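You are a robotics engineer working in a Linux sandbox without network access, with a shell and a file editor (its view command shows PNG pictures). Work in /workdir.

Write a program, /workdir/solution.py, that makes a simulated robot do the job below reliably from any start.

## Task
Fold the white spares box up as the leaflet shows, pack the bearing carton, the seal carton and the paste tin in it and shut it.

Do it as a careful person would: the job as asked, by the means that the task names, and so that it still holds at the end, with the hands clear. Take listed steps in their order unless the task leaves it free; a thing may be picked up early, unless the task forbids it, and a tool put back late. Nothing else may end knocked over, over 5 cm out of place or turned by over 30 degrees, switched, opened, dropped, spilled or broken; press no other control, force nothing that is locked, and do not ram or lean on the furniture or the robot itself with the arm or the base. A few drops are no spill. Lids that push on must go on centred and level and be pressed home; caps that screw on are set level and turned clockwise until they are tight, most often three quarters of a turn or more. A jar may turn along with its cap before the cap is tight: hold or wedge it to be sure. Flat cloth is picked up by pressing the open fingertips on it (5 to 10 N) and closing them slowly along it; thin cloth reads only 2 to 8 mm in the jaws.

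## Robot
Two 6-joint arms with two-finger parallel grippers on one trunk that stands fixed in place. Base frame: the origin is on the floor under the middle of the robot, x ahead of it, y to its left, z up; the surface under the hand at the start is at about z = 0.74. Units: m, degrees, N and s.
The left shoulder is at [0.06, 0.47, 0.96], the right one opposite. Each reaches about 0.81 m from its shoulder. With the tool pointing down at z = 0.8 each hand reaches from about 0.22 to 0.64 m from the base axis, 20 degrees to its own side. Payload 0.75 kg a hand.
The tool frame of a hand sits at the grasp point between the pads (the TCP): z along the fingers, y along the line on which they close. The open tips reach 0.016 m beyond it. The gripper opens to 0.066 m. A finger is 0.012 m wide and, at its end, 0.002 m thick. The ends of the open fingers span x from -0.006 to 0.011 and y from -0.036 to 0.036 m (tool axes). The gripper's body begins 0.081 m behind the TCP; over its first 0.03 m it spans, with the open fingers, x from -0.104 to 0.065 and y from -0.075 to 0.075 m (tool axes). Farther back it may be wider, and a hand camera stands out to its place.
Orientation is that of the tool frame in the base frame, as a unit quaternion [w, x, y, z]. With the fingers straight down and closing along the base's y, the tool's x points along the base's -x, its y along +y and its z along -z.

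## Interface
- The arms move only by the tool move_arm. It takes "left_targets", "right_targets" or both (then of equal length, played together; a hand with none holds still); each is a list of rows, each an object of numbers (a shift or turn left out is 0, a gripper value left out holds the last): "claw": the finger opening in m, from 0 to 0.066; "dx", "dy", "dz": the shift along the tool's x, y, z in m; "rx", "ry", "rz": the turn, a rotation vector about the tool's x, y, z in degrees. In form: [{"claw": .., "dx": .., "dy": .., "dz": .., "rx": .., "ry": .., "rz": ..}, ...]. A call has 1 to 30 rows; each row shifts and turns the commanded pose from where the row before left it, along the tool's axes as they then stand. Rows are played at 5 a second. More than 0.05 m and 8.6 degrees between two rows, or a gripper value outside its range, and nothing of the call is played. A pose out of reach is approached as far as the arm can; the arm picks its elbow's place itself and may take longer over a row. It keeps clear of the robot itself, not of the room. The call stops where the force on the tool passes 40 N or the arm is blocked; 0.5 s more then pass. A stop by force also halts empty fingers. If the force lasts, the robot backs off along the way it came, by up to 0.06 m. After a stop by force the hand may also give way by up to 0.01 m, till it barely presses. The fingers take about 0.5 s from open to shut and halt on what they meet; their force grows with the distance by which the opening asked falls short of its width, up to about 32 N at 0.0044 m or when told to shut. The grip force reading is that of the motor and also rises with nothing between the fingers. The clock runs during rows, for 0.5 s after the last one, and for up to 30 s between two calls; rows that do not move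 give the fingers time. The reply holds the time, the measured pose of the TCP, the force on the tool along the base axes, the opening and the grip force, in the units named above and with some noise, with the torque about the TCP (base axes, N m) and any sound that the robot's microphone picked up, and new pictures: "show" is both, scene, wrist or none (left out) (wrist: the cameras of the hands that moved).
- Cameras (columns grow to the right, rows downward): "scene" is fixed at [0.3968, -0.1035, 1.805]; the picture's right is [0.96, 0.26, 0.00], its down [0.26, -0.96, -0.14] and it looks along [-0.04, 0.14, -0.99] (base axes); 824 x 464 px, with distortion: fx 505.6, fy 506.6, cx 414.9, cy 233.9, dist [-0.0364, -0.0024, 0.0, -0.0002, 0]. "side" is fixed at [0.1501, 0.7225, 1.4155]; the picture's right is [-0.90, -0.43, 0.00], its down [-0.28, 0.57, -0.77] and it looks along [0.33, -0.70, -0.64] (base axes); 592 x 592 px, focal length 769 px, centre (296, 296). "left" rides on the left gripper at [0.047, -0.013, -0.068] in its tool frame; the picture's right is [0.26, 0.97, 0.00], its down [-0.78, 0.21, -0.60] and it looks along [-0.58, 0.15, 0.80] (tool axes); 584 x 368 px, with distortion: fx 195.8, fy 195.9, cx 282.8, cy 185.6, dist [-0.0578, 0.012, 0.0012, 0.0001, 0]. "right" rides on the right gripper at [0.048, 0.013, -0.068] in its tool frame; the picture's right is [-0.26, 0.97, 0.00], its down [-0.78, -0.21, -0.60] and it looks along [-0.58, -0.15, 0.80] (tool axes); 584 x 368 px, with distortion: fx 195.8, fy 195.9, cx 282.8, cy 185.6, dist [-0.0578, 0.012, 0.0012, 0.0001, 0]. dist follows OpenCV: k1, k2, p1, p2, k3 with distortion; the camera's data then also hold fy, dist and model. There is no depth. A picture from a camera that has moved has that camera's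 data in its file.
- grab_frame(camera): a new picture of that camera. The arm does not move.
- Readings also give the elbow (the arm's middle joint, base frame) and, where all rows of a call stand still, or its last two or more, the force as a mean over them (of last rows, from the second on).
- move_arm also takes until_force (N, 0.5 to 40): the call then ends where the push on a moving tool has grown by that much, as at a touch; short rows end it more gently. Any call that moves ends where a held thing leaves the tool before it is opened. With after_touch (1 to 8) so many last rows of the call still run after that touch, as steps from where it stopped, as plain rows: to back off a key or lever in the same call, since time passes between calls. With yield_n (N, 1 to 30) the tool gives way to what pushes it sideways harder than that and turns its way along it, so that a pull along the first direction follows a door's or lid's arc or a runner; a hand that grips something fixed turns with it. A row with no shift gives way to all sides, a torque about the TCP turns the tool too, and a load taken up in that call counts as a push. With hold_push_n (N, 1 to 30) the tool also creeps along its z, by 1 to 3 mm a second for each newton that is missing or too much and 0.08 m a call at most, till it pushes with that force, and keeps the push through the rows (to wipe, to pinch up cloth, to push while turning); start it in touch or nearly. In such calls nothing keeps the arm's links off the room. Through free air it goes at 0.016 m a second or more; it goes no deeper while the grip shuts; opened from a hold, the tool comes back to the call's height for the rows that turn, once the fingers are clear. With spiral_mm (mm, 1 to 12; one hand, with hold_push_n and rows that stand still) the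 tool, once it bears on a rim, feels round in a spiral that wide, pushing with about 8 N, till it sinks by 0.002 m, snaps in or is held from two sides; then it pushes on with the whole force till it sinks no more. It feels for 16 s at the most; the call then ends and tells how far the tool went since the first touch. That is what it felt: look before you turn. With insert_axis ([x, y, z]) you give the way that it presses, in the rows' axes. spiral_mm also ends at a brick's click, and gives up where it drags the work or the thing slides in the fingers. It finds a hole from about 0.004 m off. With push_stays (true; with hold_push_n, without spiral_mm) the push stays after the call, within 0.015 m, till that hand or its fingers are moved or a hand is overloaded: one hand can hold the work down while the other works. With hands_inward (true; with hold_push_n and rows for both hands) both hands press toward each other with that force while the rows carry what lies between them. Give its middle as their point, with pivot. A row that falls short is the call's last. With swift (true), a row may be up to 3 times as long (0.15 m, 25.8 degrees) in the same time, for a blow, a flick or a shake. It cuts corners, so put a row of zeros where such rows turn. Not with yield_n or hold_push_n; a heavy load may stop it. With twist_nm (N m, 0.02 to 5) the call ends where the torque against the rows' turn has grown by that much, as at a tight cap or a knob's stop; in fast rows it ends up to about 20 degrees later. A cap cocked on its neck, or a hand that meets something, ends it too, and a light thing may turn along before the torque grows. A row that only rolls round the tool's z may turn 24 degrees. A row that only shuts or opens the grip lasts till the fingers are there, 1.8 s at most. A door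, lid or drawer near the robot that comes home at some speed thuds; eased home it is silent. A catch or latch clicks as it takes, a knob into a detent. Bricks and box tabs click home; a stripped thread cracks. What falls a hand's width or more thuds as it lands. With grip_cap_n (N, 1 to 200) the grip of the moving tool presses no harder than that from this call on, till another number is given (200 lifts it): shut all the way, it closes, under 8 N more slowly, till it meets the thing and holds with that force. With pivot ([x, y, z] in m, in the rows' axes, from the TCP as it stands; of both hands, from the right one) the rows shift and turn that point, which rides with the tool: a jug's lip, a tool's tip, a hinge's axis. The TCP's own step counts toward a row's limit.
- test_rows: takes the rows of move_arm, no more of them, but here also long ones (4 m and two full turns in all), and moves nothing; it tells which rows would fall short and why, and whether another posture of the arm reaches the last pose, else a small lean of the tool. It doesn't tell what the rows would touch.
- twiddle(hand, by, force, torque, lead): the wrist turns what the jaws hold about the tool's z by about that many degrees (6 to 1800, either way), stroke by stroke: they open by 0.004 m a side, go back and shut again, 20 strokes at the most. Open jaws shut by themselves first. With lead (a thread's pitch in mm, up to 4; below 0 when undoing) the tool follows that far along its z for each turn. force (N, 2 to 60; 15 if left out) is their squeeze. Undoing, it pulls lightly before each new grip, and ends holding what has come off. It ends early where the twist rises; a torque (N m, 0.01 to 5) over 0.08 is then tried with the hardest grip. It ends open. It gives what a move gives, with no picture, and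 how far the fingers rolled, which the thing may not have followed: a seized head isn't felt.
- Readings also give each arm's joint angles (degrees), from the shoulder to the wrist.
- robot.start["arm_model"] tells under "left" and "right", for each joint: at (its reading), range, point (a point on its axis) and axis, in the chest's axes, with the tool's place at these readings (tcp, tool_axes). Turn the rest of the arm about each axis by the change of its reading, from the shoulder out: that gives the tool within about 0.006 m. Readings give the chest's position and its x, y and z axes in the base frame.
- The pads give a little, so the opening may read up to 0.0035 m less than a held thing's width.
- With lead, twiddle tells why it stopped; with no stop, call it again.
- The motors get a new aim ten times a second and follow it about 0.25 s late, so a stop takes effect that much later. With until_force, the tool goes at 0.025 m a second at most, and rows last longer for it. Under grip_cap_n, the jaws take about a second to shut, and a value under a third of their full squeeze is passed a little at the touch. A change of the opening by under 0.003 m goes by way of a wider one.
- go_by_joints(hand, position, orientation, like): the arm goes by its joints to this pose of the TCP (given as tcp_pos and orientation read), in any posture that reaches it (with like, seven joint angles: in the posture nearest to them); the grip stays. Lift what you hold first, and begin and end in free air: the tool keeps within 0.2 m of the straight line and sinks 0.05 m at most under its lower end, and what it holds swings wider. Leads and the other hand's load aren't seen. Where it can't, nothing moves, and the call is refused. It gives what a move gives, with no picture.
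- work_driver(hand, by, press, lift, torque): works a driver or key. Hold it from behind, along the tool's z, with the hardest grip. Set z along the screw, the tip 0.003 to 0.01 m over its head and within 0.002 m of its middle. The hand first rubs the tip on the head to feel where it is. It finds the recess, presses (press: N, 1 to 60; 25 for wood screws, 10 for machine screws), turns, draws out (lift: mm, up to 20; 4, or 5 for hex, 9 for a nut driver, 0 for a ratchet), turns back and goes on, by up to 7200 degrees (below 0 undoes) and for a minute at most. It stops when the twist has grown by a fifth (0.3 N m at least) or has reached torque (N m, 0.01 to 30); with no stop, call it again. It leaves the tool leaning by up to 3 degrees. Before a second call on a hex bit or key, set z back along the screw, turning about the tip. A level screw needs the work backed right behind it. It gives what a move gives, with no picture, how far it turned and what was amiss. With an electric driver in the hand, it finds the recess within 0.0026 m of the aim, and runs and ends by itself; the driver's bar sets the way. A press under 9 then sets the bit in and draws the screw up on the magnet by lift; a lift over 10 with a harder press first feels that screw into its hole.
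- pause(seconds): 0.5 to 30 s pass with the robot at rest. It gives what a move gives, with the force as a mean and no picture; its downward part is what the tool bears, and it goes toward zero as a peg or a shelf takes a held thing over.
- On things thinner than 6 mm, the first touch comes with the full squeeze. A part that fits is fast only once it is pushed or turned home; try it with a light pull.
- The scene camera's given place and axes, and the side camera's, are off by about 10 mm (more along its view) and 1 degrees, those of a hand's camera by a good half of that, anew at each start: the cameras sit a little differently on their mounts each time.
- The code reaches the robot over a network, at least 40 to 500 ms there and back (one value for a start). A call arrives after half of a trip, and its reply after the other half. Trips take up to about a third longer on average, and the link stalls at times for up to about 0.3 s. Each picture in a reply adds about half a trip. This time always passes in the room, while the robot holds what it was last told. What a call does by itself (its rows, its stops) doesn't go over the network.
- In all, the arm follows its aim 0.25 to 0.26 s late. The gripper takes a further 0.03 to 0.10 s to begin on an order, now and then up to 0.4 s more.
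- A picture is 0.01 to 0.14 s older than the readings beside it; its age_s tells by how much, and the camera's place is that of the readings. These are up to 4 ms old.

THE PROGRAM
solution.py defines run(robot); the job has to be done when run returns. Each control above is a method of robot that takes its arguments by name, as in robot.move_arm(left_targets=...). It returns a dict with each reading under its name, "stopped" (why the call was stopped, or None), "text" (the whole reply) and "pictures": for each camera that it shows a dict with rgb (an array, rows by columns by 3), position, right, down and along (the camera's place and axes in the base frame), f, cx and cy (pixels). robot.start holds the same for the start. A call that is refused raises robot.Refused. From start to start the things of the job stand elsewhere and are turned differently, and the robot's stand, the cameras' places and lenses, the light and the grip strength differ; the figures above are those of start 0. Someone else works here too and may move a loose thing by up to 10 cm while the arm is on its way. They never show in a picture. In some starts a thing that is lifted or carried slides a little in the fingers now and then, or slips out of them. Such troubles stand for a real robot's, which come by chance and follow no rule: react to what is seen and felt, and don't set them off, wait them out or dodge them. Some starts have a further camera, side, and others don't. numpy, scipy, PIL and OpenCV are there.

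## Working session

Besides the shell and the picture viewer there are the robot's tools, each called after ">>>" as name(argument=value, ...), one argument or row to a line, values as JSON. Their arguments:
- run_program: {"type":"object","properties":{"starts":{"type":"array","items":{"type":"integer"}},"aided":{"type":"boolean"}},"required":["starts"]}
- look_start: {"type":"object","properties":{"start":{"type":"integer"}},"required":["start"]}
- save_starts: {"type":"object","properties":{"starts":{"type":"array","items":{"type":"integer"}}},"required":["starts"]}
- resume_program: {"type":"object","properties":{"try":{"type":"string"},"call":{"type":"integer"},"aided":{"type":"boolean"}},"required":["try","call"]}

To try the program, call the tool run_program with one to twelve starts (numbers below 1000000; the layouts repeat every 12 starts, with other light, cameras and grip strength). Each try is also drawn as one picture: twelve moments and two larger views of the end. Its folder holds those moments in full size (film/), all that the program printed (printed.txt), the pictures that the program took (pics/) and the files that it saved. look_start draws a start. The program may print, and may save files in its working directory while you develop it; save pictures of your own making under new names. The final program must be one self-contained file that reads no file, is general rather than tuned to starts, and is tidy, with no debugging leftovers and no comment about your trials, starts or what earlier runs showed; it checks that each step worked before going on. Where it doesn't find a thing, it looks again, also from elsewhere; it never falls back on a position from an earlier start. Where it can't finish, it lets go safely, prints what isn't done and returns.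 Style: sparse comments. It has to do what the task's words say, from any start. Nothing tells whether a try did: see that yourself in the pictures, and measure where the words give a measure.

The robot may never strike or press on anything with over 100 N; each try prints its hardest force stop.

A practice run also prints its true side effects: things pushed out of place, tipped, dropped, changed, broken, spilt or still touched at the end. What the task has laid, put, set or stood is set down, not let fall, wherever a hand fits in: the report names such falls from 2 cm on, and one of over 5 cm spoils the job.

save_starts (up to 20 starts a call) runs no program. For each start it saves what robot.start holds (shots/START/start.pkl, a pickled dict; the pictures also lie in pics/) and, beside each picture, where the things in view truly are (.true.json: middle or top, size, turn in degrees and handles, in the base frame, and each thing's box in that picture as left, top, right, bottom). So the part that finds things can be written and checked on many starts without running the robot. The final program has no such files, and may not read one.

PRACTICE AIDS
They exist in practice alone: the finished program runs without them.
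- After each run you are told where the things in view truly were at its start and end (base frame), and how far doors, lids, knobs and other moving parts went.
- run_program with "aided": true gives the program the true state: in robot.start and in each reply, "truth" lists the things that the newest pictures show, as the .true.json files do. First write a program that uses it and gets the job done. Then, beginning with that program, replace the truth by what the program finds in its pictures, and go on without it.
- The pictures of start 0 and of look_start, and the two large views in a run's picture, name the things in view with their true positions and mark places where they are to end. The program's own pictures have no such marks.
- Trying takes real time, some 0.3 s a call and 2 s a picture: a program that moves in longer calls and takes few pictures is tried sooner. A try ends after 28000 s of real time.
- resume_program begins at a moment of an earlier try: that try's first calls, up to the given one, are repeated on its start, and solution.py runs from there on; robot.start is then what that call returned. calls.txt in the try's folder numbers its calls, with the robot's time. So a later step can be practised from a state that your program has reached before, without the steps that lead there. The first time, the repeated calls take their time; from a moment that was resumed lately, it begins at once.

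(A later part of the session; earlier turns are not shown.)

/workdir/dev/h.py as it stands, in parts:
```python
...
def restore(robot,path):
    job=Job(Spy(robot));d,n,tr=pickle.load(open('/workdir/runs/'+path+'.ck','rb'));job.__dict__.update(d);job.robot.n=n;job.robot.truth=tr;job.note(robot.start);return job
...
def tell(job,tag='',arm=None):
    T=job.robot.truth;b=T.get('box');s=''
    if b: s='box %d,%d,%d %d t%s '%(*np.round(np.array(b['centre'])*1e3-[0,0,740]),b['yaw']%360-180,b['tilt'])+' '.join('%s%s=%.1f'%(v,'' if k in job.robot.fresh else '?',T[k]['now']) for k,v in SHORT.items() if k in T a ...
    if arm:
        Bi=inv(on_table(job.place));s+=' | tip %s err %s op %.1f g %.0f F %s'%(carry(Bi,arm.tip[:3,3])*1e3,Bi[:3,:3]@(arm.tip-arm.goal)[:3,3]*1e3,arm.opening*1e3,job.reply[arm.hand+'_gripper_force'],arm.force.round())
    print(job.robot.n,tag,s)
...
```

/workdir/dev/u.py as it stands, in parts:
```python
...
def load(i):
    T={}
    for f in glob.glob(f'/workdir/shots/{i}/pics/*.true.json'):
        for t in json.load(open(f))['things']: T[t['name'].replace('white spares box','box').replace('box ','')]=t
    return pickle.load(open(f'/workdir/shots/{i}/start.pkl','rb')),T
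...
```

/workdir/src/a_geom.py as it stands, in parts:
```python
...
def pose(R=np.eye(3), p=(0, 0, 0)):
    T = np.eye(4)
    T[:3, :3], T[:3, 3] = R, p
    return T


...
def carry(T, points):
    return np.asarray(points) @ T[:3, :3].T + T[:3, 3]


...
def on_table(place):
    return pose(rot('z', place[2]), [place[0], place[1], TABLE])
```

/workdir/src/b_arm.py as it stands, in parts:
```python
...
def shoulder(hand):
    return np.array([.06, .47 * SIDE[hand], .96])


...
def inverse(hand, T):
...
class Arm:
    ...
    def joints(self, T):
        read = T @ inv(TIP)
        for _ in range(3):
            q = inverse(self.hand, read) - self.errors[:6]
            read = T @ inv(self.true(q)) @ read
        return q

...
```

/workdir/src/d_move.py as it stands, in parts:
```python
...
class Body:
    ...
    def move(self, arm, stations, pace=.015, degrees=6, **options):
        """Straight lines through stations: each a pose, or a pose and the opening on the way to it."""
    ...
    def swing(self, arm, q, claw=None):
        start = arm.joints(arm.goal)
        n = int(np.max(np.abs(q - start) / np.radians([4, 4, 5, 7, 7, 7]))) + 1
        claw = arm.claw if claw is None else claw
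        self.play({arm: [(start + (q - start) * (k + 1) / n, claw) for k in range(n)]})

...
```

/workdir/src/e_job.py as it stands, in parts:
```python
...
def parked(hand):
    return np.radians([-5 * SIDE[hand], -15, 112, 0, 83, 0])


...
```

```bash
cd /workdir && cat src/c_see.py src/e_job.py dev/h.py solution.py dev/l dev/mont.py dev/u.py
```

```text
# ---------------------------------------------------------------- pictures

class Picture:
    def __init__(self, data):
        self.rgb = np.asarray(data['rgb'])
        u, _, v = np.linalg.svd(np.array([data['right'], data['down'], data['along']], float).T)
        self.given = self.pose = pose(u @ v, data['position'])
        self.focal = np.array([data['f'], data.get('fy', data['f'])])
        self.centre = np.array([data['cx'], data['cy']])
        self.dist = np.array(data.get('dist', np.zeros(5)), float)
        self.soft = cv2.GaussianBlur(self.rgb.astype(np.float32), (0, 0), .7)
        value = self.soft.max(2)
        dark = (value < .33 * np.percentile(value, 95)).astype(np.uint8)
        self.dark = cv2.dilate(cv2.morphologyEx(dark, cv2.MORPH_OPEN, np.ones((7, 7))), np.ones((9, 9)))

    def project(self, points, camera=None):
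        T = self.pose if camera is None else camera
        c = (points - T[:3, 3]) @ T[:3, :3]
        depth = np.maximum(c[..., 2], np.hypot(c[..., 0], c[..., 1]) / 3 + 1e-6)
        x, y = c[..., 0] / depth, c[..., 1] / depth
        k1, k2, p1, p2, k3 = self.dist
        r = np.minimum(x * x + y * y, 4)
        g = 1 + r * (k1 + r * (k2 + r * k3))
        bent = [x * g + 2 * p1 * x * y + p2 * (r + 2 * x * x), y * g + p1 * (r + 2 * y * y) + 2 * p2 * x * y]
        return np.stack(bent, -1) * self.focal + self.centre

    def shows(self, uv, margin=4):
        return np.all((uv > margin) & (uv < np.array(self.rgb.shape[1::-1]) - 1 - margin), -1)

    def edges(self, points, along, reach, camera=None, of_fingers=False):
        """Seeks, across model edges, the step from light on the right hand to dark on the left."""
        uv = self.project(points, camera)
        t = unit(self.project(points + 1e-5 * along, camera) - uv + 1e-12)
        index = np.flatnonzero(self.shows(uv))
        uv, n = uv[index], np.c_[t[index, 1], -t[index, 0]]
        s = np.arange(-reach - 1, reach + 1.01, .5)
        line = (uv[:, None] + s[:, None] * n[:, None]).T[::-1]
        v = map_coordinates(self.soft[..., 2], line, order=1, mode='nearest').T
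        fall = v[:, :-2] - v[:, 2:]
        if not of_fingers:
            fall *= map_coordinates(self.dark, line, order=0, cval=1).T[:, 1:-1] == 0
        s, rows = s[1:-1], np.arange(len(index))
        k = np.argmax(fall * np.exp(-.5 * (s / reach) ** 2), 1).clip(1, len(s) - 2)
        before, peak, after = fall[rows, k - 1], fall[rows, k], fall[rows, k + 1]
        shift = s[k] + .5 * np.clip(.5 * (before - after) / np.minimum(before - 2 * peak + after, -1e-6), -1, 1)
        good = (peak > 8) & (before > 0) & (after > 0)
        return index[good], (uv + shift[:, None] * n)[good], n[good]

    def from_above(self, xs, ys, z):
        X, Y = np.meshgrid(xs, ys)
        uv = self.project(np.stack([X, Y, np.full_like(X, z)], -1)).astype(np.float32)
        return cv2.remap(self.soft, uv[..., 0], uv[..., 1], cv2.INTER_LINEAR)


# The box frame: origin under the middle of the floor, y toward the front wall, z up; figures in mm.
OUTLINE = [(0, 187.3), (30, 187.3), (32, 190.3), (62, 190.3), (64, 187.3), (80.5, 187.3), (83.3, 139),
           (83.3, 132.5), (86.5, 132.5), (86.5, 78.5), (89.2, 78.5), (89.2, 137), (125, 137), (135, 117),
           (135, 78.5), (137, 78.5), (137, -78.5), (135, -78.5), (135, -117), (125, -137), (89.2, -137),
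           (89.2, -78.5), (86.5, -78.5), (86.5, -133), (82.7, -133), (82.7, -138.2), (94.7, -142.5),
           (106.2, -153.6), (116.8, -170), (124.6, -185.5), (124.6, -262.2), (82.7, -278.5), (82.7, -285.5),
           (77.2, -285.5), (65.4, -328), (0, -328)]
SLOT = [(29, 72.2), (65, 72.2), (65, 76.4), (29, 76.4)]
FINGER_EDGES = [((9.9, 13.1, -25), (5, 2.2, 0)), ((5, 0, 0), (-4.7, 0, 0)), ((-4.7, 0, 0), (-21.2, 4.6, -45))]


def blank_edges():
    points, along = [], []
    for line in (OUTLINE, SLOT):
        for a, b in zip(np.array(line[:-1], float), np.array(line[1:], float)):
            length = norm(b - a)
            if length > 5.5:
                for s in np.linspace(2, length - 2, max(2, int(length / 4))) / length:
                    for m in (1, -1):
                        points.append(np.r_[(a + s * (b - a)) * [m, 1] * MM, CARD])
                        along.append(np.r_[(b - a) / length * [1, m], 0])
    return np.array(points), np.array(along)


def finger_edges(opening):
    points, along = [], []
    for m in (1, -1):
        for a, b in np.array(FINGER_EDGES) * MM:
            for s in np.linspace(.15, .85, 8):
                points.append((a + s * (b - a) + [0, opening / 2, 0]) * [1, m, 1])
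                along.append(unit(b - a) * [m, 1, m])
    return np.array(points), np.array(along)


EDGE_POINTS, EDGE_ALONG = blank_edges()


def fit_camera(picture, points, along, camera, reaches, slack=(.1, .02), of_fingers=False):
    """Moves a camera till the model's edges lie on the picture's. Gives it and the matches that fit."""
    x, slack = np.zeros(6), np.repeat(slack, 3)
    for reach in reaches:
        index, uv, n = picture.edges(points, along, reach, camera @ nudge(x), of_fingers)

        def misfit(x):
            across = ((picture.project(points[index], camera @ nudge(x)) - uv) * n).sum(1)
            return np.r_[across, x / slack * reach / 2]

        x = least_squares(misfit, x, loss='cauchy', f_scale=reach / 5, x_scale=slack, max_nfev=15).x
    good = np.abs(misfit(x)[:-6]) < 1
    return camera @ nudge(x), (points[index[good]], uv[good], n[good])


def find_blank(picture):
    """Place (x, y, yaw) of the flat blank, sought over the whole table, and how well it matches."""
    cell = .004
    xs, ys = np.arange(-.2, 1.1, cell), np.arange(-.95, .8, cell)
    view = picture.from_above(xs, ys, TABLE)
    pale = np.log(view[..., 2] + 20)
    lit = cv2.erode((view.max(2) > .4 * np.percentile(view.max(2), 97)).astype(np.uint8), np.ones((5, 5)))

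    def slopes(image):
        image = cv2.GaussianBlur(image, (0, 0), 1.2)
        return np.dstack([cv2.Sobel(image, cv2.CV_32F, 1, 0), cv2.Sobel(image, cv2.CV_32F, 0, 1)])

    seen = slopes(pale) * lit[..., None]
    seen /= norm(seen, axis=2, keepdims=True) + .25
    half = np.array(OUTLINE) + [0, 70]
    shape = np.r_[half, half[::-1] * [-1, 1]] * MM / cell
    best = (-1, None)
    for yaw in np.radians(np.arange(-180, 180, 2.5)):
        R = rot('z', yaw)[:2, :2]
        drawn = cv2.fillPoly(np.zeros((145, 145), np.uint8), [np.int32((shape @ R.T + 72) * 16)], 1, shift=4)
        pattern = slopes(drawn.astype(np.float32))
        match = cv2.matchTemplate(seen, pattern, cv2.TM_CCORR) / norm(pattern, axis=2).sum()
        _, score, _, (i, j) = cv2.minMaxLoc(match)
        if score > best[0]:
            best = (score, np.r_[[xs[i + 72], ys[j + 72]] + R @ [0, .07], yaw])
    return best[1], best[0]


def fit_blank(picture, place, reaches=(6, 4, 2, 2)):
    for reach in reaches:
        B = on_table(place)
        index, uv, n = picture.edges(carry(B, EDGE_POINTS), EDGE_ALONG @ B[:3, :3].T, reach)
        if len(index) < 20:
            return place, 0

        def misfit(x):
            return ((picture.project(carry(on_table(x), EDGE_POINTS[index])) - uv) * n).sum(1)

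        place = least_squares(misfit, place, loss='cauchy', f_scale=reach / 4, x_scale=[.1, .1, 1]).x
    return place, (np.abs(misfit(place)) < 1).sum() / len(EDGE_POINTS)


def fit_arm(arm, views, finger_views):
    """Joint zeros, base, tip and camera mount that explain all that the hand's camera saw."""
    spread = np.r_[np.radians([.7, .7, .7, 2, 2, 3, .5, .5, .7]), .015, .015, .006, [.001] * 3,
                   np.radians([.5] * 3), [.004] * 3]

    def misfit(x):
        errors = x * spread
        eye, parts = arm.eye(errors), [x * .6]
        for picture, q, (points, uv, n) in views:
            across = ((picture.project(points, arm.true(q, errors) @ eye) - uv) * n).sum(1) - .2
            parts.append(across * np.sqrt(12 / len(points)))
        for picture, (points, uv, n) in finger_views:
            parts.append(((picture.project(points, eye) - uv) * n).sum(1) / np.sqrt(len(finger_views)))
        return np.concatenate(parts)

    fit = least_squares(misfit, arm.errors / spread, loss='soft_l1', max_nfev=20)
    arm.errors = fit.x * spread
    return np.sqrt(2 * fit.cost / (12 * len(views) + 48))


# ---------------------------------------------------------------- the job

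def parked(hand):
    return np.radians([-5 * SIDE[hand], -15, 112, 0, 83, 0])


class Job(Body):
    def scene(self):
        picture = self.look('scene')
        picture.pose = self.scene_pose
        return picture

    def survey(self):
        for arm in self.arms:
            self.jump(arm, parked(arm.hand))
        picture = self.look('scene')
        place, score = find_blank(picture)
        self.place, share = fit_blank(picture, place, (8, 6, 4, 4))
        B = on_table(self.place)
        self.scene_pose, _ = fit_camera(picture, carry(B, EDGE_POINTS), EDGE_ALONG @ B[:3, :3].T, picture.given,
                                        (6, 4, 2, 2), (.012, .012))
        print('blank', self.place, score, share)

    def calibrate(self, arm):
        B = on_table(self.place)
        points, along = carry(B, EDGE_POINTS), EDGE_ALONG @ B[:3, :3].T
        s = SIDE[arm.hand]
        spots = {'left': [(0, 120, 130, 10, 0, -50), (90, 110, 50, 15, 40, 0), (-70, 110, 60, 20, -50, -90), (-60, -60, 50, 40, 0, -130),
                          (80, -60, 50, 40, 0, 30), (60, 60, 70, 30, -30, 100), (-30, 150, 40, 5, 0, 40)],
                 'right': [(0, -150, 130, 10, 0, -50), (90, -260, 50, 15, 40, 0), (-70, -250, 60, 20, -50, -90), (-60, 60, 50, 40, 0, -130),
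                           (80, 60, 50, 40, 0, 30), (80, -110, 60, 25, -40, 100), (-60, -110, 40, 5, 0, 40)]}[arm.hand]
        views, finger_views = [], []
        for x, y, z, lean, skew, roll in spots:
            p = carry(B, np.array([x, y, z]) * MM)
            out = p - shoulder(arm.hand)
            azimuth = np.degrees(np.arctan2(out[1], out[0]))
            choices = [pose(aim(azimuth + s * skew, more, s * (roll + skew)), p) for more in range(lean, 51, 5)]
            choices = [T for T in choices if arm.reaches(T) and arm.joints(T)[2] > .7]
            if not choices:
                continue
            self.swing(arm, arm.joints(pose(p=[0, 0, .03]) @ choices[0]), WIDE)
            self.move(arm, [choices[0]] * 3)
            picture = self.look(arm.hand)
            if arm.mount is None:
                arm.mount = inv(forward(arm.hand, arm.q) @ TIP) @ picture.given
            wide = (30, 20, 12) if len(views) < 3 else (14,)
            _, fingers = fit_camera(picture, *finger_edges(arm.opening), arm.eye(), wide + (8, 4, 2), (.01, .01), True)
            _, found = fit_camera(picture, points, along, arm.tip @ arm.eye(), wide + (8, 5, 3, 2))
            if len(fingers[0]) > 30:
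                finger_views.append((picture, fingers))
            if len(found[0]) > 60:
                views.append((picture, arm.q, found))
                e = fit_arm(arm, views, finger_views)
            print(arm.hand, len(fingers[0]), len(found[0]), round(e, 2))
            self.move(arm, [pose(p=[0, 0, .03]) @ choices[0]])
        print(np.degrees(arm.errors[:9]).round(2), (arm.errors[9:15] * 1e3).round(1), np.degrees(arm.errors[15:18]).round(2), (arm.errors[18:] * 1e3).round(1))
"""dev harness: loads src, counts calls, checkpoints"""
import glob,pickle,os,time
for _f in sorted(glob.glob('/workdir/src/*.py')): exec(compile(open(_f).read(),_f,'exec'))
np.set_printoptions(precision=1,suppress=True,linewidth=170)
class Spy:
    def __init__(s,r): s.r=r;s.start=r.start;s.Refused=r.Refused;s.n=0;s.truth={};s.t=0;s.fresh=set()
    def __getattr__(s,k):
        f=getattr(s.r,k)
        def g(**a):
            s.n+=1;r=f(**a);s.t=r.get('t',s.t)
            if r.get('truth'): s.fresh=set()
            for t in r.get('truth') or []:
                n=t['name'].replace('white spares box','box').replace('box ','');s.truth[n]=t;s.fresh.add(n)
            for l in r['text'].split('\n'):
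                if not l.startswith(('t:','left_','right_','chest','taken')) and 'allow a turn' not in l: print('   [%d] %s'%(s.n,l[:200]))
            return r
        return g
def save(job,name):
    d={k:v for k,v in job.__dict__.items() if k not in('robot','reply')}
    pickle.dump((d,job.robot.n,job.robot.truth),open(name+'.ck','wb'));print('CHECKPOINT',name,'call',job.robot.n,'t',job.robot.t)
def restore(robot,path):
    job=Job(Spy(robot));d,n,tr=pickle.load(open('/workdir/runs/'+path+'.ck','rb'));job.__dict__.update(d);job.robot.n=n;job.robot.truth=tr;job.note(robot.start);return job
SHORT={'right side':'Sn','left side':'Sf','right front ear':'Efn','left front ear':'Eff','right back ear':'Ebn','left back ear':'Ebf','front wall':'F','wall top':'T','inner wall':'I','back wall':'B','lid':'L','right lid wing':'Wn','left lid wing':'Wf','lid flap':'K'}
def tell(job,tag='',arm=None):
    T=job.robot.truth;b=T.get('box');s=''
    if b: s='box %d,%d,%d %d t%s '%(*np.round(np.array(b['centre'])*1e3-[0,0,740]),b['yaw']%360-180,b['tilt'])+' '.join('%s%s=%.1f'%(v,'' if k in job.robot.fresh else '?',T[k]['now']) for k,v in SHORT.items() if k in T and abs(T[k]['now'])>1.5)
    if arm:
        Bi=inv(on_table(job.place));s+=' | tip %s err %s op %.1f g %.0f F %s'%(carry(Bi,arm.tip[:3,3])*1e3,Bi[:3,:3]@(arm.tip-arm.goal)[:3,3]*1e3,arm.opening*1e3,job.reply[arm.hand+'_gripper_force'],arm.force.round())
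    print(job.robot.n,tag,s)
import sys
if os.path.basename(os.path.dirname(os.getcwd()))=='runs': sys.stdout=open('log.txt','w',buffering=1)
def flap_pose(j,arm,hinge,out,sgn):
    """returns f(u,z,tilt,claw,which): finger A (inner) tip at u,z ; tilt>0 leans hand inward"""
    B=on_table(j.place);o=np.array([*out,0.]);H=np.array([*hinge,0.])*MM
    def f(u,z,tilt,claw,which=-1,along=0,lean=0):
        t=np.radians(tilt);y=o*np.cos(t)+np.array([0,0,np.sin(t)]);zz=o*np.sin(t)-np.array([0,0,np.cos(t)])
        a=np.cross([0,0,1],o);l=np.radians(lean);zz=zz*np.cos(l)+a*np.sin(l)
        p=H+o*u*MM+[0,0,z*MM]-which*y*claw*MM/2+a*along*MM
        return (B@pose(axes(zz,y*sgn),p),claw*MM)
    return f
import sys; sys.path.insert(0,'/workdir/dev')
from h import *
def run(robot):
    j=restore(robot,'005_start4/cal'); a=j.right
    for cap,press,A0,c0 in ((8,-3,-17,64),(11,-9,-9,56),(11,-9,-17,64)):
        f=flap_pose(j,a,(-83,-225),(-1,0),1)
        j.swing(a,a.joints(f(A0,60,-3,c0)[0]),c0*MM); j.look('right')
        j.move(a,[f(A0,15,-3,c0)]); j.move(a,[f(A0,1,-3,c0)],pace=.004); tell(j,'down',a)
        j.grip(a,0.,grip_cap_n=8); tell(j,'close',a)
        c=a.opening*1e3;A=41.6-c+1
        j.move(a,[(f(A,press,-3,a.opening*1e3)[0],0.)])
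        for th in (0,4,8,11,14,17,20,24,28,33,38,44):
            j.move(a,[(f(A,press,th,a.opening*1e3)[0],0.)],degrees=2,grip_cap_n=cap); tell(j,'lift %d'%th,a)
            if j.robot.truth['right lid wing']['now']<th/2: break
        j.move(a,[f(A,3,th,60)]*3,grip_cap_n=200); tell(j,'open',a)
        j.move(a,[f(A,60,th,60)]); tell(j,'up',a)
        if j.robot.truth['right lid wing']['now']>4: break
        j.place,_=fit_blank(j.scene(),j.place)
    for k in range(2): j.note(j.robot.pause(seconds=10)); tell(j,'wait',a)
#!/bin/bash
# last n logs
for d in $(ls -dt /workdir/runs/* | sort | tail -${1:-1}); do echo "== $d"; cat $d/log.txt; done; date
"""mont.py run cam1,cam2 cols width [first last]"""
import sys,glob,cv2,numpy as np,os
d=sorted(glob.glob('/workdir/runs/*'))[-1] if sys.argv[1]=='-' else glob.glob('/workdir/runs/*'+sys.argv[1])[0]
cams=sys.argv[2].split(',');cols=int(sys.argv[3]);W=int(sys.argv[4])
fs=[f for f in sorted(glob.glob(d+'/pics/*.png'),key=lambda f:int(os.path.basename(f).split('_')[0])) if f[:-4].split('_')[-1] in cams]
if len(sys.argv)>5: fs=eval('fs[%s]'%sys.argv[5]) if ':' in sys.argv[5] else [fs[int(k)] for k in sys.argv[5].split(',')]
ims=[]
for f in fs:
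    im=cv2.imread(f)
    if os.environ.get('CROP') and f[:-4].split('_')[-1] in('side','scene'):
        a,b,c,e=map(int,os.environ['CROP'].split(','));im=im[b:e,a:c]
    im=cv2.resize(im,(W,W*im.shape[0]//im.shape[1]),interpolation=cv2.INTER_CUBIC if W>im.shape[1] else cv2.INTER_AREA)
    cv2.putText(im,os.path.basename(f)[:-4],(3,14),0,.5,(0,0,255),1);ims.append(im)
H=max(i.shape[0] for i in ims);ims=[np.pad(i,((0,H-i.shape[0]),(0,0),(0,0))) for i in ims]
while len(ims)%cols: ims.append(ims[0]*0)
cv2.imwrite('/workdir/my/a.png',np.vstack([np.hstack(ims[k:k+cols]) for k in range(0,len(ims),cols)]));print(len(fs))
import json,pickle,glob,numpy as np,cv2
def load(i):
    T={}
    for f in glob.glob(f'/workdir/shots/{i}/pics/*.true.json'):
        for t in json.load(open(f))['things']: T[t['name'].replace('white spares box','box').replace('box ','')]=t
    return pickle.load(open(f'/workdir/shots/{i}/start.pkl','rb')),T
def proj(p,P):
    R=np.array([p['right'],p['down'],p['along']]); c=(P-p['position'])@R.T
    x=c[...,0]/c[...,2];y=c[...,1]/c[...,2]
    k1,k2,p1,p2,k3=p.get('dist',[0]*5);r=x*x+y*y;g=1+r*(k1+r*(k2+r*k3))
    return np.stack([p['f']*(x*g+2*p1*x*y+p2*(r+2*x*x))+p['cx'],p.get('fy',p['f'])*(y*g+p1*(r+2*y*y)+2*p2*x*y)+p['cy']],-1)
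```

View /workdir/start0/pics/000_side.png

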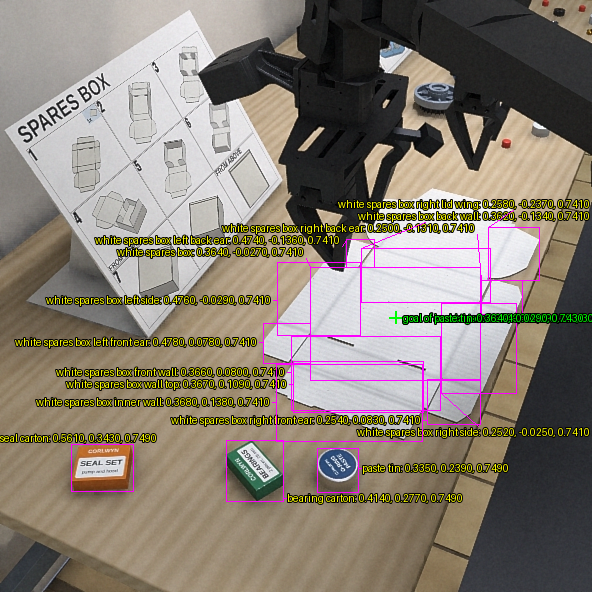

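View /workdir/my/leaf.png

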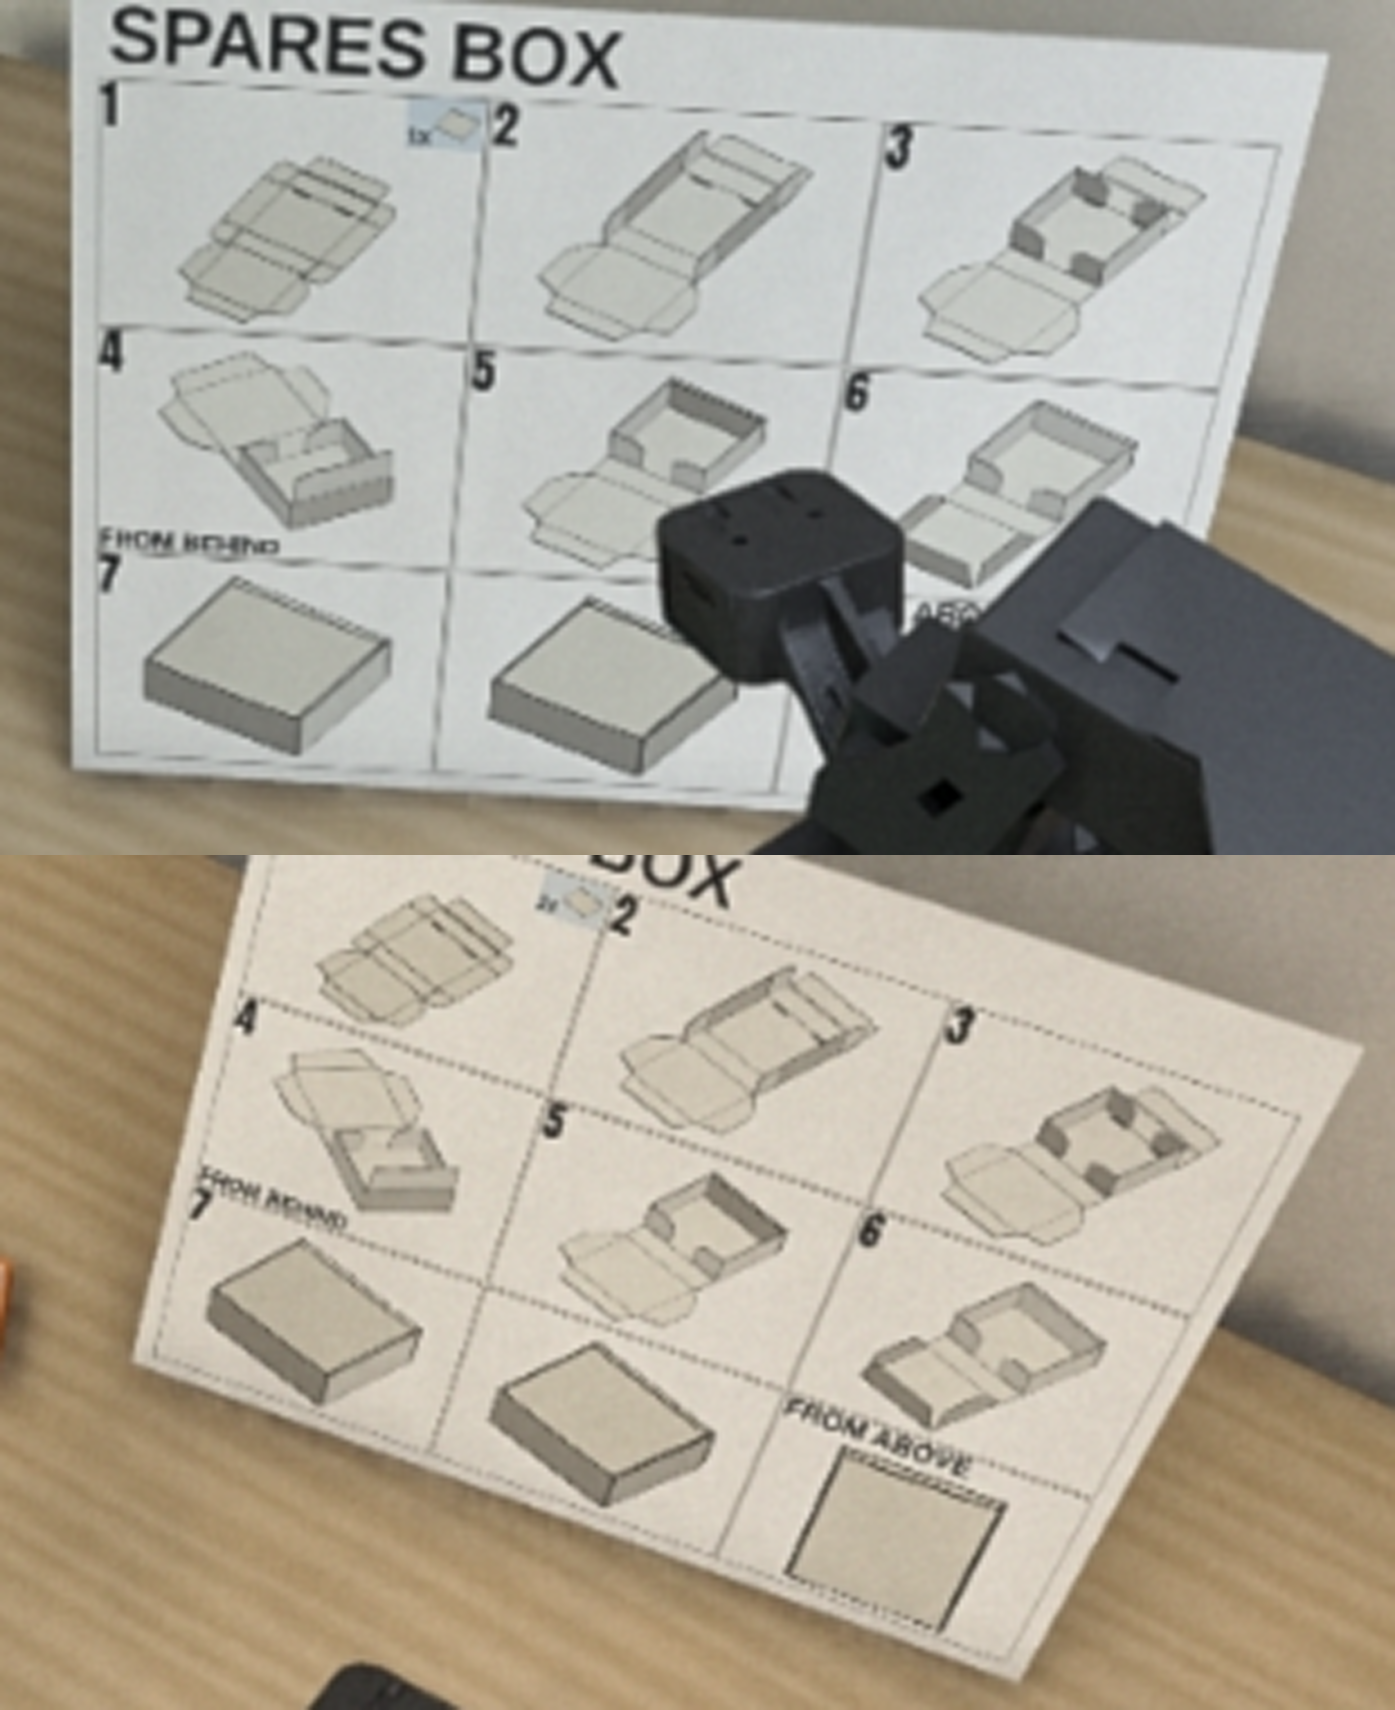

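```bash
cd /workdir && cat runs/010_start4/log.txt; python3 - <<'E'
import json
d=json.load(open('shots/4/pics/'+[f for f in __import__('os').listdir('shots/4/pics') if 'scene.true' in f][0]))
for t in d['things']: print(t)
print({k:v for k,v in d.items() if k!='things'})
E
```

```text
66 down box 407,-38,1 12 t0  | tip [ -96.5 -224.7    1.9] err [1.4 0.3 2.6] op 66.0 g 0 F [0. 1. 9.]
67 close box 407,-38,2 12 t0  | tip [ -99.  -224.4    1.4] err [-1.   0.6  2.1] op 52.2 g 6 F [-5. -3.  9.]
69 lift 0 box 410,-37,2 11 t0 Wn=2.8 | tip [ -96.1 -223.8    2.2] err [3.4 1.2 5.2] op 52.0 g 8 F [-9. -5. 12.]
70 lift 4 box 411,-36,2 11 t0 Wn=7.8 | tip [ -95.2 -223.4    3.9] err [4.1 1.6 5. ] op 51.7 g 7 F [-9. -6. 11.]
71 lift 8 box 411,-36,2 11 t0 Wn=12.5 | tip [ -95.  -223.8    5.9] err [4.  1.2 5.3] op 51.5 g 7 F [-10.  -4.  10.]
72 lift 11 box 411,-37,2 11 t0  | tip [ -93.9 -223.6    6.7] err [4.8 1.4 4.7] op 47.8 g 0 F [-7. -5.  9.]
73 open box 413,-36,2 11 t0  | tip [-101.8 -224.     9.9] err [1.1 1.  1.1] op 60.0 g 0 F [ 7.  5. -5.]
74 up box 413,-36,2 11 t0  | tip [-100.4 -224.4   66.6] err [2.4 0.6 0.9] op 60.0 g 0 F [-2. -0. -6.]
79 down box 413,-36,2 11 t0  | tip [-100.3 -224.6    1.4] err [1.6 0.4 1.9] op 56.1 g 0 F [-0. -1. 10.]
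80 close box 413,-36,2 11 t0  | tip [-100.7 -224.4    1.1] err [1.3 0.6 1.6] op 47.1 g 7 F [-3. -2.  8.]
82 lift 0 box 420,-33,2 11 t0 Wn=2.5 | tip [ -95.4 -222.7    1.9] err [ 6.7  2.3 10.8] op 46.7 g 11 F [-15.  -7.  23.]
83 lift 4 box 420,-33,2 11 t0 Wn=6.9 | tip [ -94.9 -222.8    3.5] err [ 6.9  2.2 10.8] op 46.5 g 11 F [-13.  -6.  23.]
84 lift 8 box 420,-33,2 11 t0 Wn=11.1 | tip [ -94.6 -222.6    4.9] err [ 7.   2.4 10.6] op 46.2 g 10 F [-14.  -6.  22.]
85 lift 11 box 420,-33,2 11 t0 Wn=14.5 | tip [ -94.5 -222.6    6. ] err [ 6.7  2.4 10.6] op 46.2 g 10 F [-12.  -7.  22.]
86 lift 14 box 420,-33,2 11 t0 Wn=17.9 | tip [ -94.3 -222.9    7.6] err [ 6.6  2.1 11. ] op 46.0 g 11 F [-13.  -8.  20.]
87 lift 17 box 420,-33,2 11 t0 Wn=21.1 | tip [ -93.8 -222.8    8.4] err [ 6.7  2.2 10.6] op 45.8 g 10 F [-12.  -6.  20.]
88 lift 20 box 420,-33,2 11 t0 Wn=24.3 | tip [ -93.2 -222.7    9.6] err [ 6.8  2.3 10.7] op 45.5 g 9 F [-12.  -6.  22.]
89 lift 24 box 420,-33,2 11 t0 Wn=28.9 | tip [ -92.7 -223.    11. ] err [ 6.6  2.  10.7] op 45.3 g 10 F [-12.  -6.  21.]
90 lift 28 box 421,-33,2 11 t0 Wn=30.9 | tip [ -94.5 -222.8   11.6] err [ 4.   2.2 10. ] op 40.5 g 10 F [-10.  -5.  20.]
91 lift 33 box 421,-33,2 11 t0 Wn=35.9 | tip [ -93.4 -222.9   13.5] err [ 2.1  2.1 11.5] op 40.5 g 10 F [-17.  -9.  23.]
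92 lift 38 box 421,-33,2 11 t0 Wn=41.0 | tip [ -92.  -222.6   15. ] err [ 2.4  2.4 11.5] op 40.3 g 10 F [-15.  -8.  22.]
93 lift 44 box 421,-33,2 11 t0 Wn=46.7 | tip [ -90.5 -222.6   16.7] err [ 2.5  2.4 11.7] op 40.0 g 10 F [-15.  -6.  22.]
94 open box 422,-33,2 11 t0 Wn=18.7 | tip [ -98.7 -226.5   25.3] err [ 1.3 -1.5  1.4] op 60.0 g 0 F [11.  5. -5.]
95 up box 422,-33,2 11 t0 Wn=18.7 | tip [ -99.4 -224.3   80.7] err [ 0.7  0.7 -0.1] op 60.0 g 0 F [10.  5. -5.]
96 wait box 422,-33,2 11 t0 Wn=18.7 | tip [-100.2 -224.3   82.6] err [-0.1  0.7  1.8] op 60.0 g 0 F [ 6.  2. -4.]
97 wait box 422,-33,2 11 t0 Wn=18.7 | tip [-100.3 -224.4   84.4] err [-0.2  0.6  3.6] op 60.0 g 0 F [ 3.  1. -3.]
{'name': 'white spares box', 'centre': [0.407, -0.038, 0.741], 'size': [0.173, 0.163, 0.003], 'yaw': -168.0, 'tilt': 0, 'foot_top_z': [0.74, 0.743], 'box': [440, 256, 518, 337]}
{'name': 'bearing carton', 'centre': [0.426, 0.224, 0.749], 'size': [0.058, 0.034, 0.019], 'yaw': -112.0, 'tilt': 0, 'foot_top_z': [0.74, 0.759], 'box': [374, 210, 399, 240]}
{'name': 'white spares box inside', 'top': [0.408, -0.04, 0.743], 'size': [0.146, 0.126], 'yaw': -168.0}
{'name': 'seal carton', 'centre': [0.584, 0.336, 0.749], 'size': [0.056, 0.046, 0.018], 'yaw': 152.0, 'tilt': 0, 'foot_top_z': [0.74, 0.758], 'box': [383, 138, 411, 163]}
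{'name': 'paste tin', 'centre': [0.33, 0.27, 0.749], 'size': [0.044, 0.044, 0.019], 'yaw': -89.0, 'tilt': 0, 'foot_top_z': [0.74, 0.759], 'box': [333, 231, 352, 252]}
{'name': 'white spares box right side', 'centre': [0.297, -0.061, 0.741], 'moves': 'turns', 'axis': [-0.2, 0.98, 0.0], 'pivot': [0.323, -0.056, 0.741], 'now': 0.0, 'shut_open': [90.0, 0.0], 'box': [412, 324, 439, 359]}
{'name': 'white spares box right front ear', 'centre': [0.276, 0.044, 0.741], 'handles': [[0.275, 0.068, 0.741]], 'moves': 'turns', 'axis': [0.98, 0.2, 0.0], 'pivot': [0.281, 0.016, 0.741], 'now': -0.0, 'shut_open': [90.0, 0.0], 'box': [385, 311, 417, 341]}
{'name': 'white spares box front wall', 'centre': [0.385, 0.067, 0.741], 'moves': 'turns', 'axis': [0.98, 0.2, 0.0], 'pivot': [0.391, 0.042, 0.741], 'now': -0.0, 'shut_open': [90.0, 0.0], 'box': [395, 245, 454, 323]}
{'name': 'white spares box right back ear', 'centre': [0.319, -0.165, 0.741], 'handles': [[0.328, -0.186, 0.741]], 'moves': 'turns', 'axis': [-0.98, -0.2, 0.0], 'pivot': [0.313, -0.137, 0.741], 'now': 0.0, 'shut_open': [90.0, 0.0], 'box': [492, 369, 505, 382]}
{'name': 'white spares box wall top', 'centre': [0.379, 0.095, 0.741], 'moves': 'turns', 'axis': [0.98, 0.2, 0.0], 'pivot': [0.38, 0.092, 0.741], 'now': -0.0, 'shut_open': [90.0, 0.0], 'box': [395, 246, 434, 310]}
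{'name': 'white spares box inner wall', 'centre': [0.374, 0.123, 0.741], 'handles': [[0.37, 0.14, 0.741]], 'moves': 'turns', 'axis': [0.98, 0.2, 0.0], 'pivot': [0.379, 0.099, 0.741], 'now': -0.0, 'shut_open': [90.0, 0.0], 'box': [376, 236, 431, 309]}
{'name': 'white spares box back wall', 'centre': [0.429, -0.143, 0.741], 'moves': 'turns', 'axis': [-0.98, -0.2, 0.0], 'pivot': [0.424, -0.118, 0.741], 'now': -0.0, 'shut_open': [90.0, 0.0], 'box': [489, 292, 539, 374]}
{'name': 'white spares box left side', 'centre': [0.517, -0.015, 0.741], 'moves': 'turns', 'axis': [0.2, -0.98, 0.0], 'pivot': [0.492, -0.02, 0.741], 'now': 0.0, 'shut_open': [90.0, 0.0], 'box': [456, 239, 528, 292]}
{'name': 'white spares box left front ear', 'centre': [0.495, 0.09, 0.741], 'handles': [[0.48, 0.11, 0.741]], 'moves': 'turns', 'axis': [0.98, 0.2, 0.0], 'pivot': [0.502, 0.062, 0.741], 'now': -0.0, 'shut_open': [90.0, 0.0], 'box': [433, 230, 465, 256]}
{'name': 'white spares box right lid wing', 'centre': [0.351, -0.267, 0.741], 'handles': [[0.339, -0.281, 0.741]], 'moves': 'turns', 'axis': [-0.2, 0.98, 0.0], 'pivot': [0.37, -0.26, 0.741], 'now': 0.0, 'shut_open': [90.0, 0.0], 'box': [507, 373, 567, 423]}
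{'name': 'white spares box left back ear', 'centre': [0.539, -0.119, 0.741], 'handles': [[0.533, -0.143, 0.741]], 'moves': 'turns', 'axis': [-0.98, -0.2, 0.0], 'pivot': [0.534, -0.091, 0.741], 'now': 0.0, 'shut_open': [90.0, 0.0], 'box': [518, 273, 548, 303]}
{'time_s': 0.0}
```

```bash
cd /workdir && python3 - <<'E'
import sys; sys.path.insert(0,'dev')
from u import *
from h import *
for i in range(12):
    s,T=load(i); b=T['box']; B=on_table([*b['centre'][:2],np.radians(b['yaw']-180)]);Bi=inv(B)
    o='%d '%i
    for k,t in T.items():
        if 'moves' in t or k in('box','inside'): continue
        if 'leaf' in k or k in('bearing carton','seal carton','paste tin'):
            o+=' %s %s'%(k[:4],(carry(Bi,t.get('centre',t.get('top')))*1e3)[:2].round().astype(int))
            if 'leaf' in k: o+='%s %d'%(t['size'],(t['yaw']-b['yaw'])%360-180)
    print(o,'shL',(carry(Bi,shoulder('left'))*1e3)[:2].round(),'shR',(carry(Bi,shoulder('right'))*1e3)[:2].round())
E
cat dev/rect.py
```

```text
0  bear [ 45 305] seal [191 373] past [-34 265] shL [-313.  492.] shR [-296. -448.]
1  bear [-73 308] seal [ 57 280] past [158 284] shL [-411.  518.] shR [-411. -422.]
2  bear [ 46 299] seal [295 282] past [-62 254] shL [-260.  529.] shR [-358. -406.]
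3  bear [ 18 355] seal [-53 262] past [-212  294] shL [-519.  405.] shR [-260. -499.]
4  bear [ 73 252] seal [251 329] past [-11 317] shL [-234.  569.] shR [-429. -350.]
5  bear [ 41 296] seal [290 171] past [194 203] shL [-126.  568.] shR [-508. -290.]
6  bear [132 383] seal [228 239] past [ 65 308] shL [-208.  576.] shR [-403. -344.]
7  bear [136 296] seal [199 200] past [286 170] shL [-14. 593.] shR [-470. -229.]
8  bear [-96 279] seal [-21 258] past [-147  200] leaf [ 248 -168][0.42, 0.193, 0.265] -97 shL [-690.  429.] shR [-164. -351.]
9  bear [  8 367] seal [118 294] past [109 378] shL [-322.  443.] shR [-224. -492.]
10  bear [232 226] seal [ 87 355] past [ 27 298] shL [-137.  603.] shR [-428. -291.]
11  bear [-141  271] seal [-182  125] past [ 83 237] shL [-767.  284.] shR [-114. -393.]
from u import *
out=[]
for i,c in [(0,'side'),(5,'side')]:
    s,T=load(i);p=s['pictures'][c];b=T['box'];a=np.radians(b['yaw']-180)
    X,Y=np.meshgrid(np.arange(-160,160,1/2.5)/1e3,np.arange(220,-360,-1/2.5)/1e3)
    P=np.stack([b['centre'][0]+X*np.cos(a)-Y*np.sin(a),b['centre'][1]+X*np.sin(a)+Y*np.cos(a),X*0+.742],-1)
    uv=proj(p,P).astype(np.float32)
    out.append(cv2.remap(p['rgb'][...,::-1].copy(),uv[...,0],uv[...,1],cv2.INTER_CUBIC))
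cv2.imwrite('../my/rect.png',np.hstack(out))
# precise pivots
acc={}
for i in range(12):
    s,T=load(i);b=T['box']
    c=np.array(b['centre'][:2])
    ps=[np.array(T[n]['centre'][:2]) for n in ['inner wall','lid'] if n in T]
    far=T.get('lid',T['back wall'])
    d=np.array(T['inner wall']['centre'][:2])-far['centre'][:2];d/=np.linalg.norm(d)
    R=np.array([[d[1],-d[0]],d])
    for n,t in T.items():
        if 'pivot' in t:
            acc.setdefault(n,[]).append(np.r_[R@(t['pivot'][:2]-c),R@(t['centre'][:2]-c),R@(t.get('handles',[t['centre']])[0][:2]-c)])
for n,v in acc.items(): print(n,len(v),np.round(np.mean(v,0)*1e3,1))
```

View /workdir/my/all_scene.png

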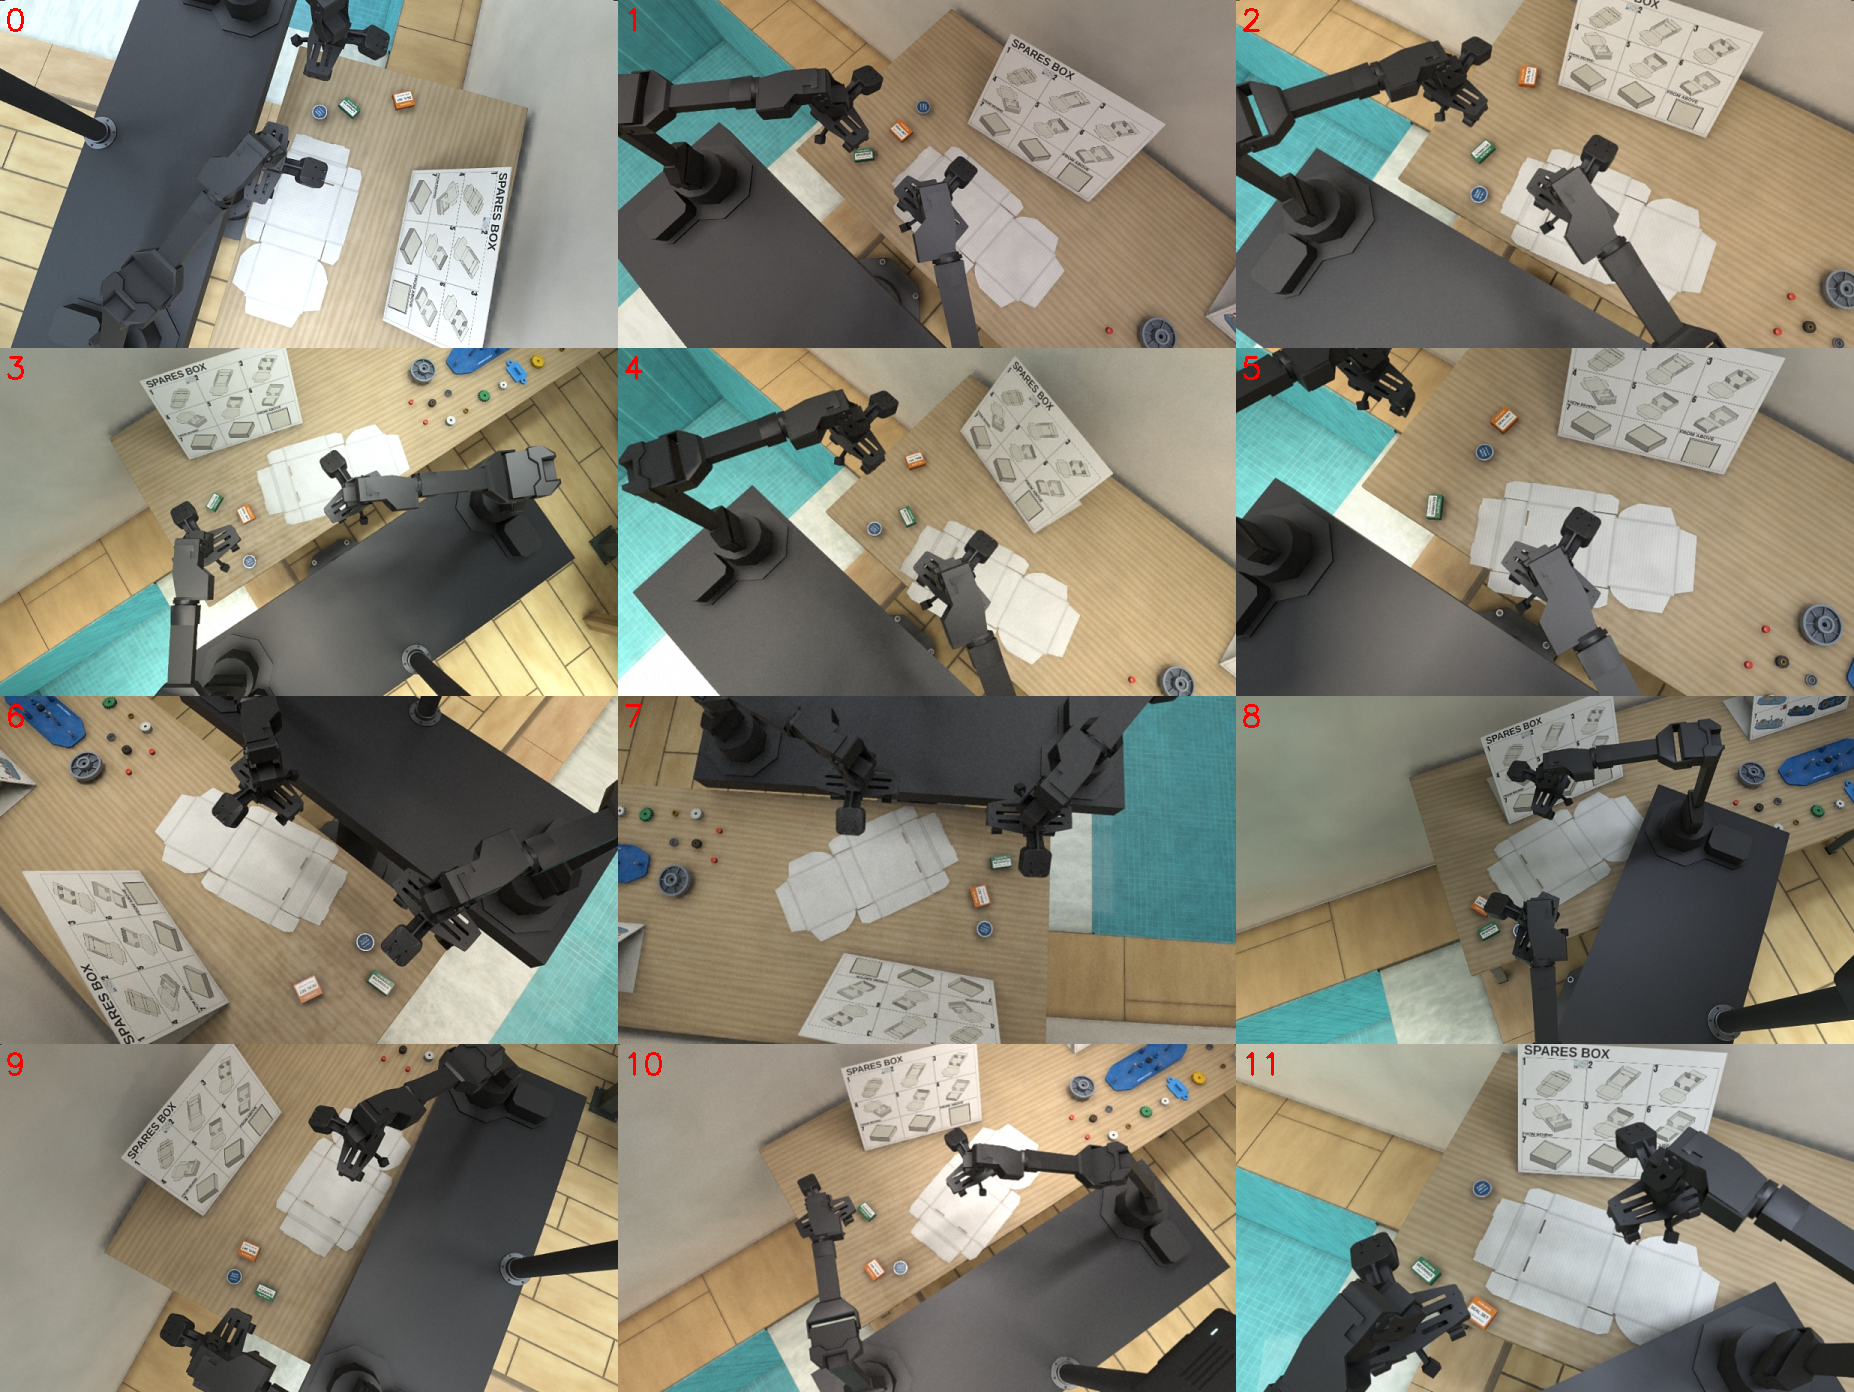

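```bash
cd /workdir && rm dev/cal.pkl dev/cal2.pkl && cat >> dev/h.py <<'E'
_note=Body.note
def note(self,reply):
    r=_note(self,reply)
    if os.path.basename(os.path.dirname(os.getcwd()))=='runs':
        with open('joints.txt','a') as f:
            for a in self.arms:
                if a.command is not None: print(getattr(self.robot,'n',0),SIDE[a.hand],*inverse(a.hand,a.command),*a.q,*a.force,*reply[a.hand+'_moment'],*a.way,file=f)
    return r
Body.note=note
E
cat > solution.py <<'E'
import sys; sys.path.insert(0,'/workdir/dev')
from h import *
def run(robot):
    j=restore(robot,'005_start4/cal'); B=on_table(j.place)
    for a,p in ((j.right,(.36,-.45,TABLE)),(j.left,(.48,.30,TABLE))):
        p=np.array(p); out=p-shoulder(a.hand); az=np.degrees(np.arctan2(out[1],out[0]))
        for lean,skew,claw in ((0,0,0),(35,0,0.),(30,60,.06)):
            R=aim(az+skew,lean,20); up=lambda z,x=0,y=0:(pose(R,p+np.array([x,y,z])*MM),claw)
            j.swing(a,a.joints(up(60)[0]),claw)
            j.move(a,[up(15)])
            z0=6 if claw else 0
            for z in (5,0,-4,-8,-12): j.move(a,[up(z+z0)],pace=.004); tell(j,'z%d'%z,a)
            for x,y in ((5,0),(10,0),(0,0),(-10,0),(0,0),(0,10),(0,0),(0,-10),(0,0)): j.move(a,[up(z0-12,x,y)],pace=.005); tell(j,'xy %d %d'%(x,y),a)
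            j.move(a,[up(60)])
        j.swing(a,parked(a.hand))
E
```

```text
(no output)
```

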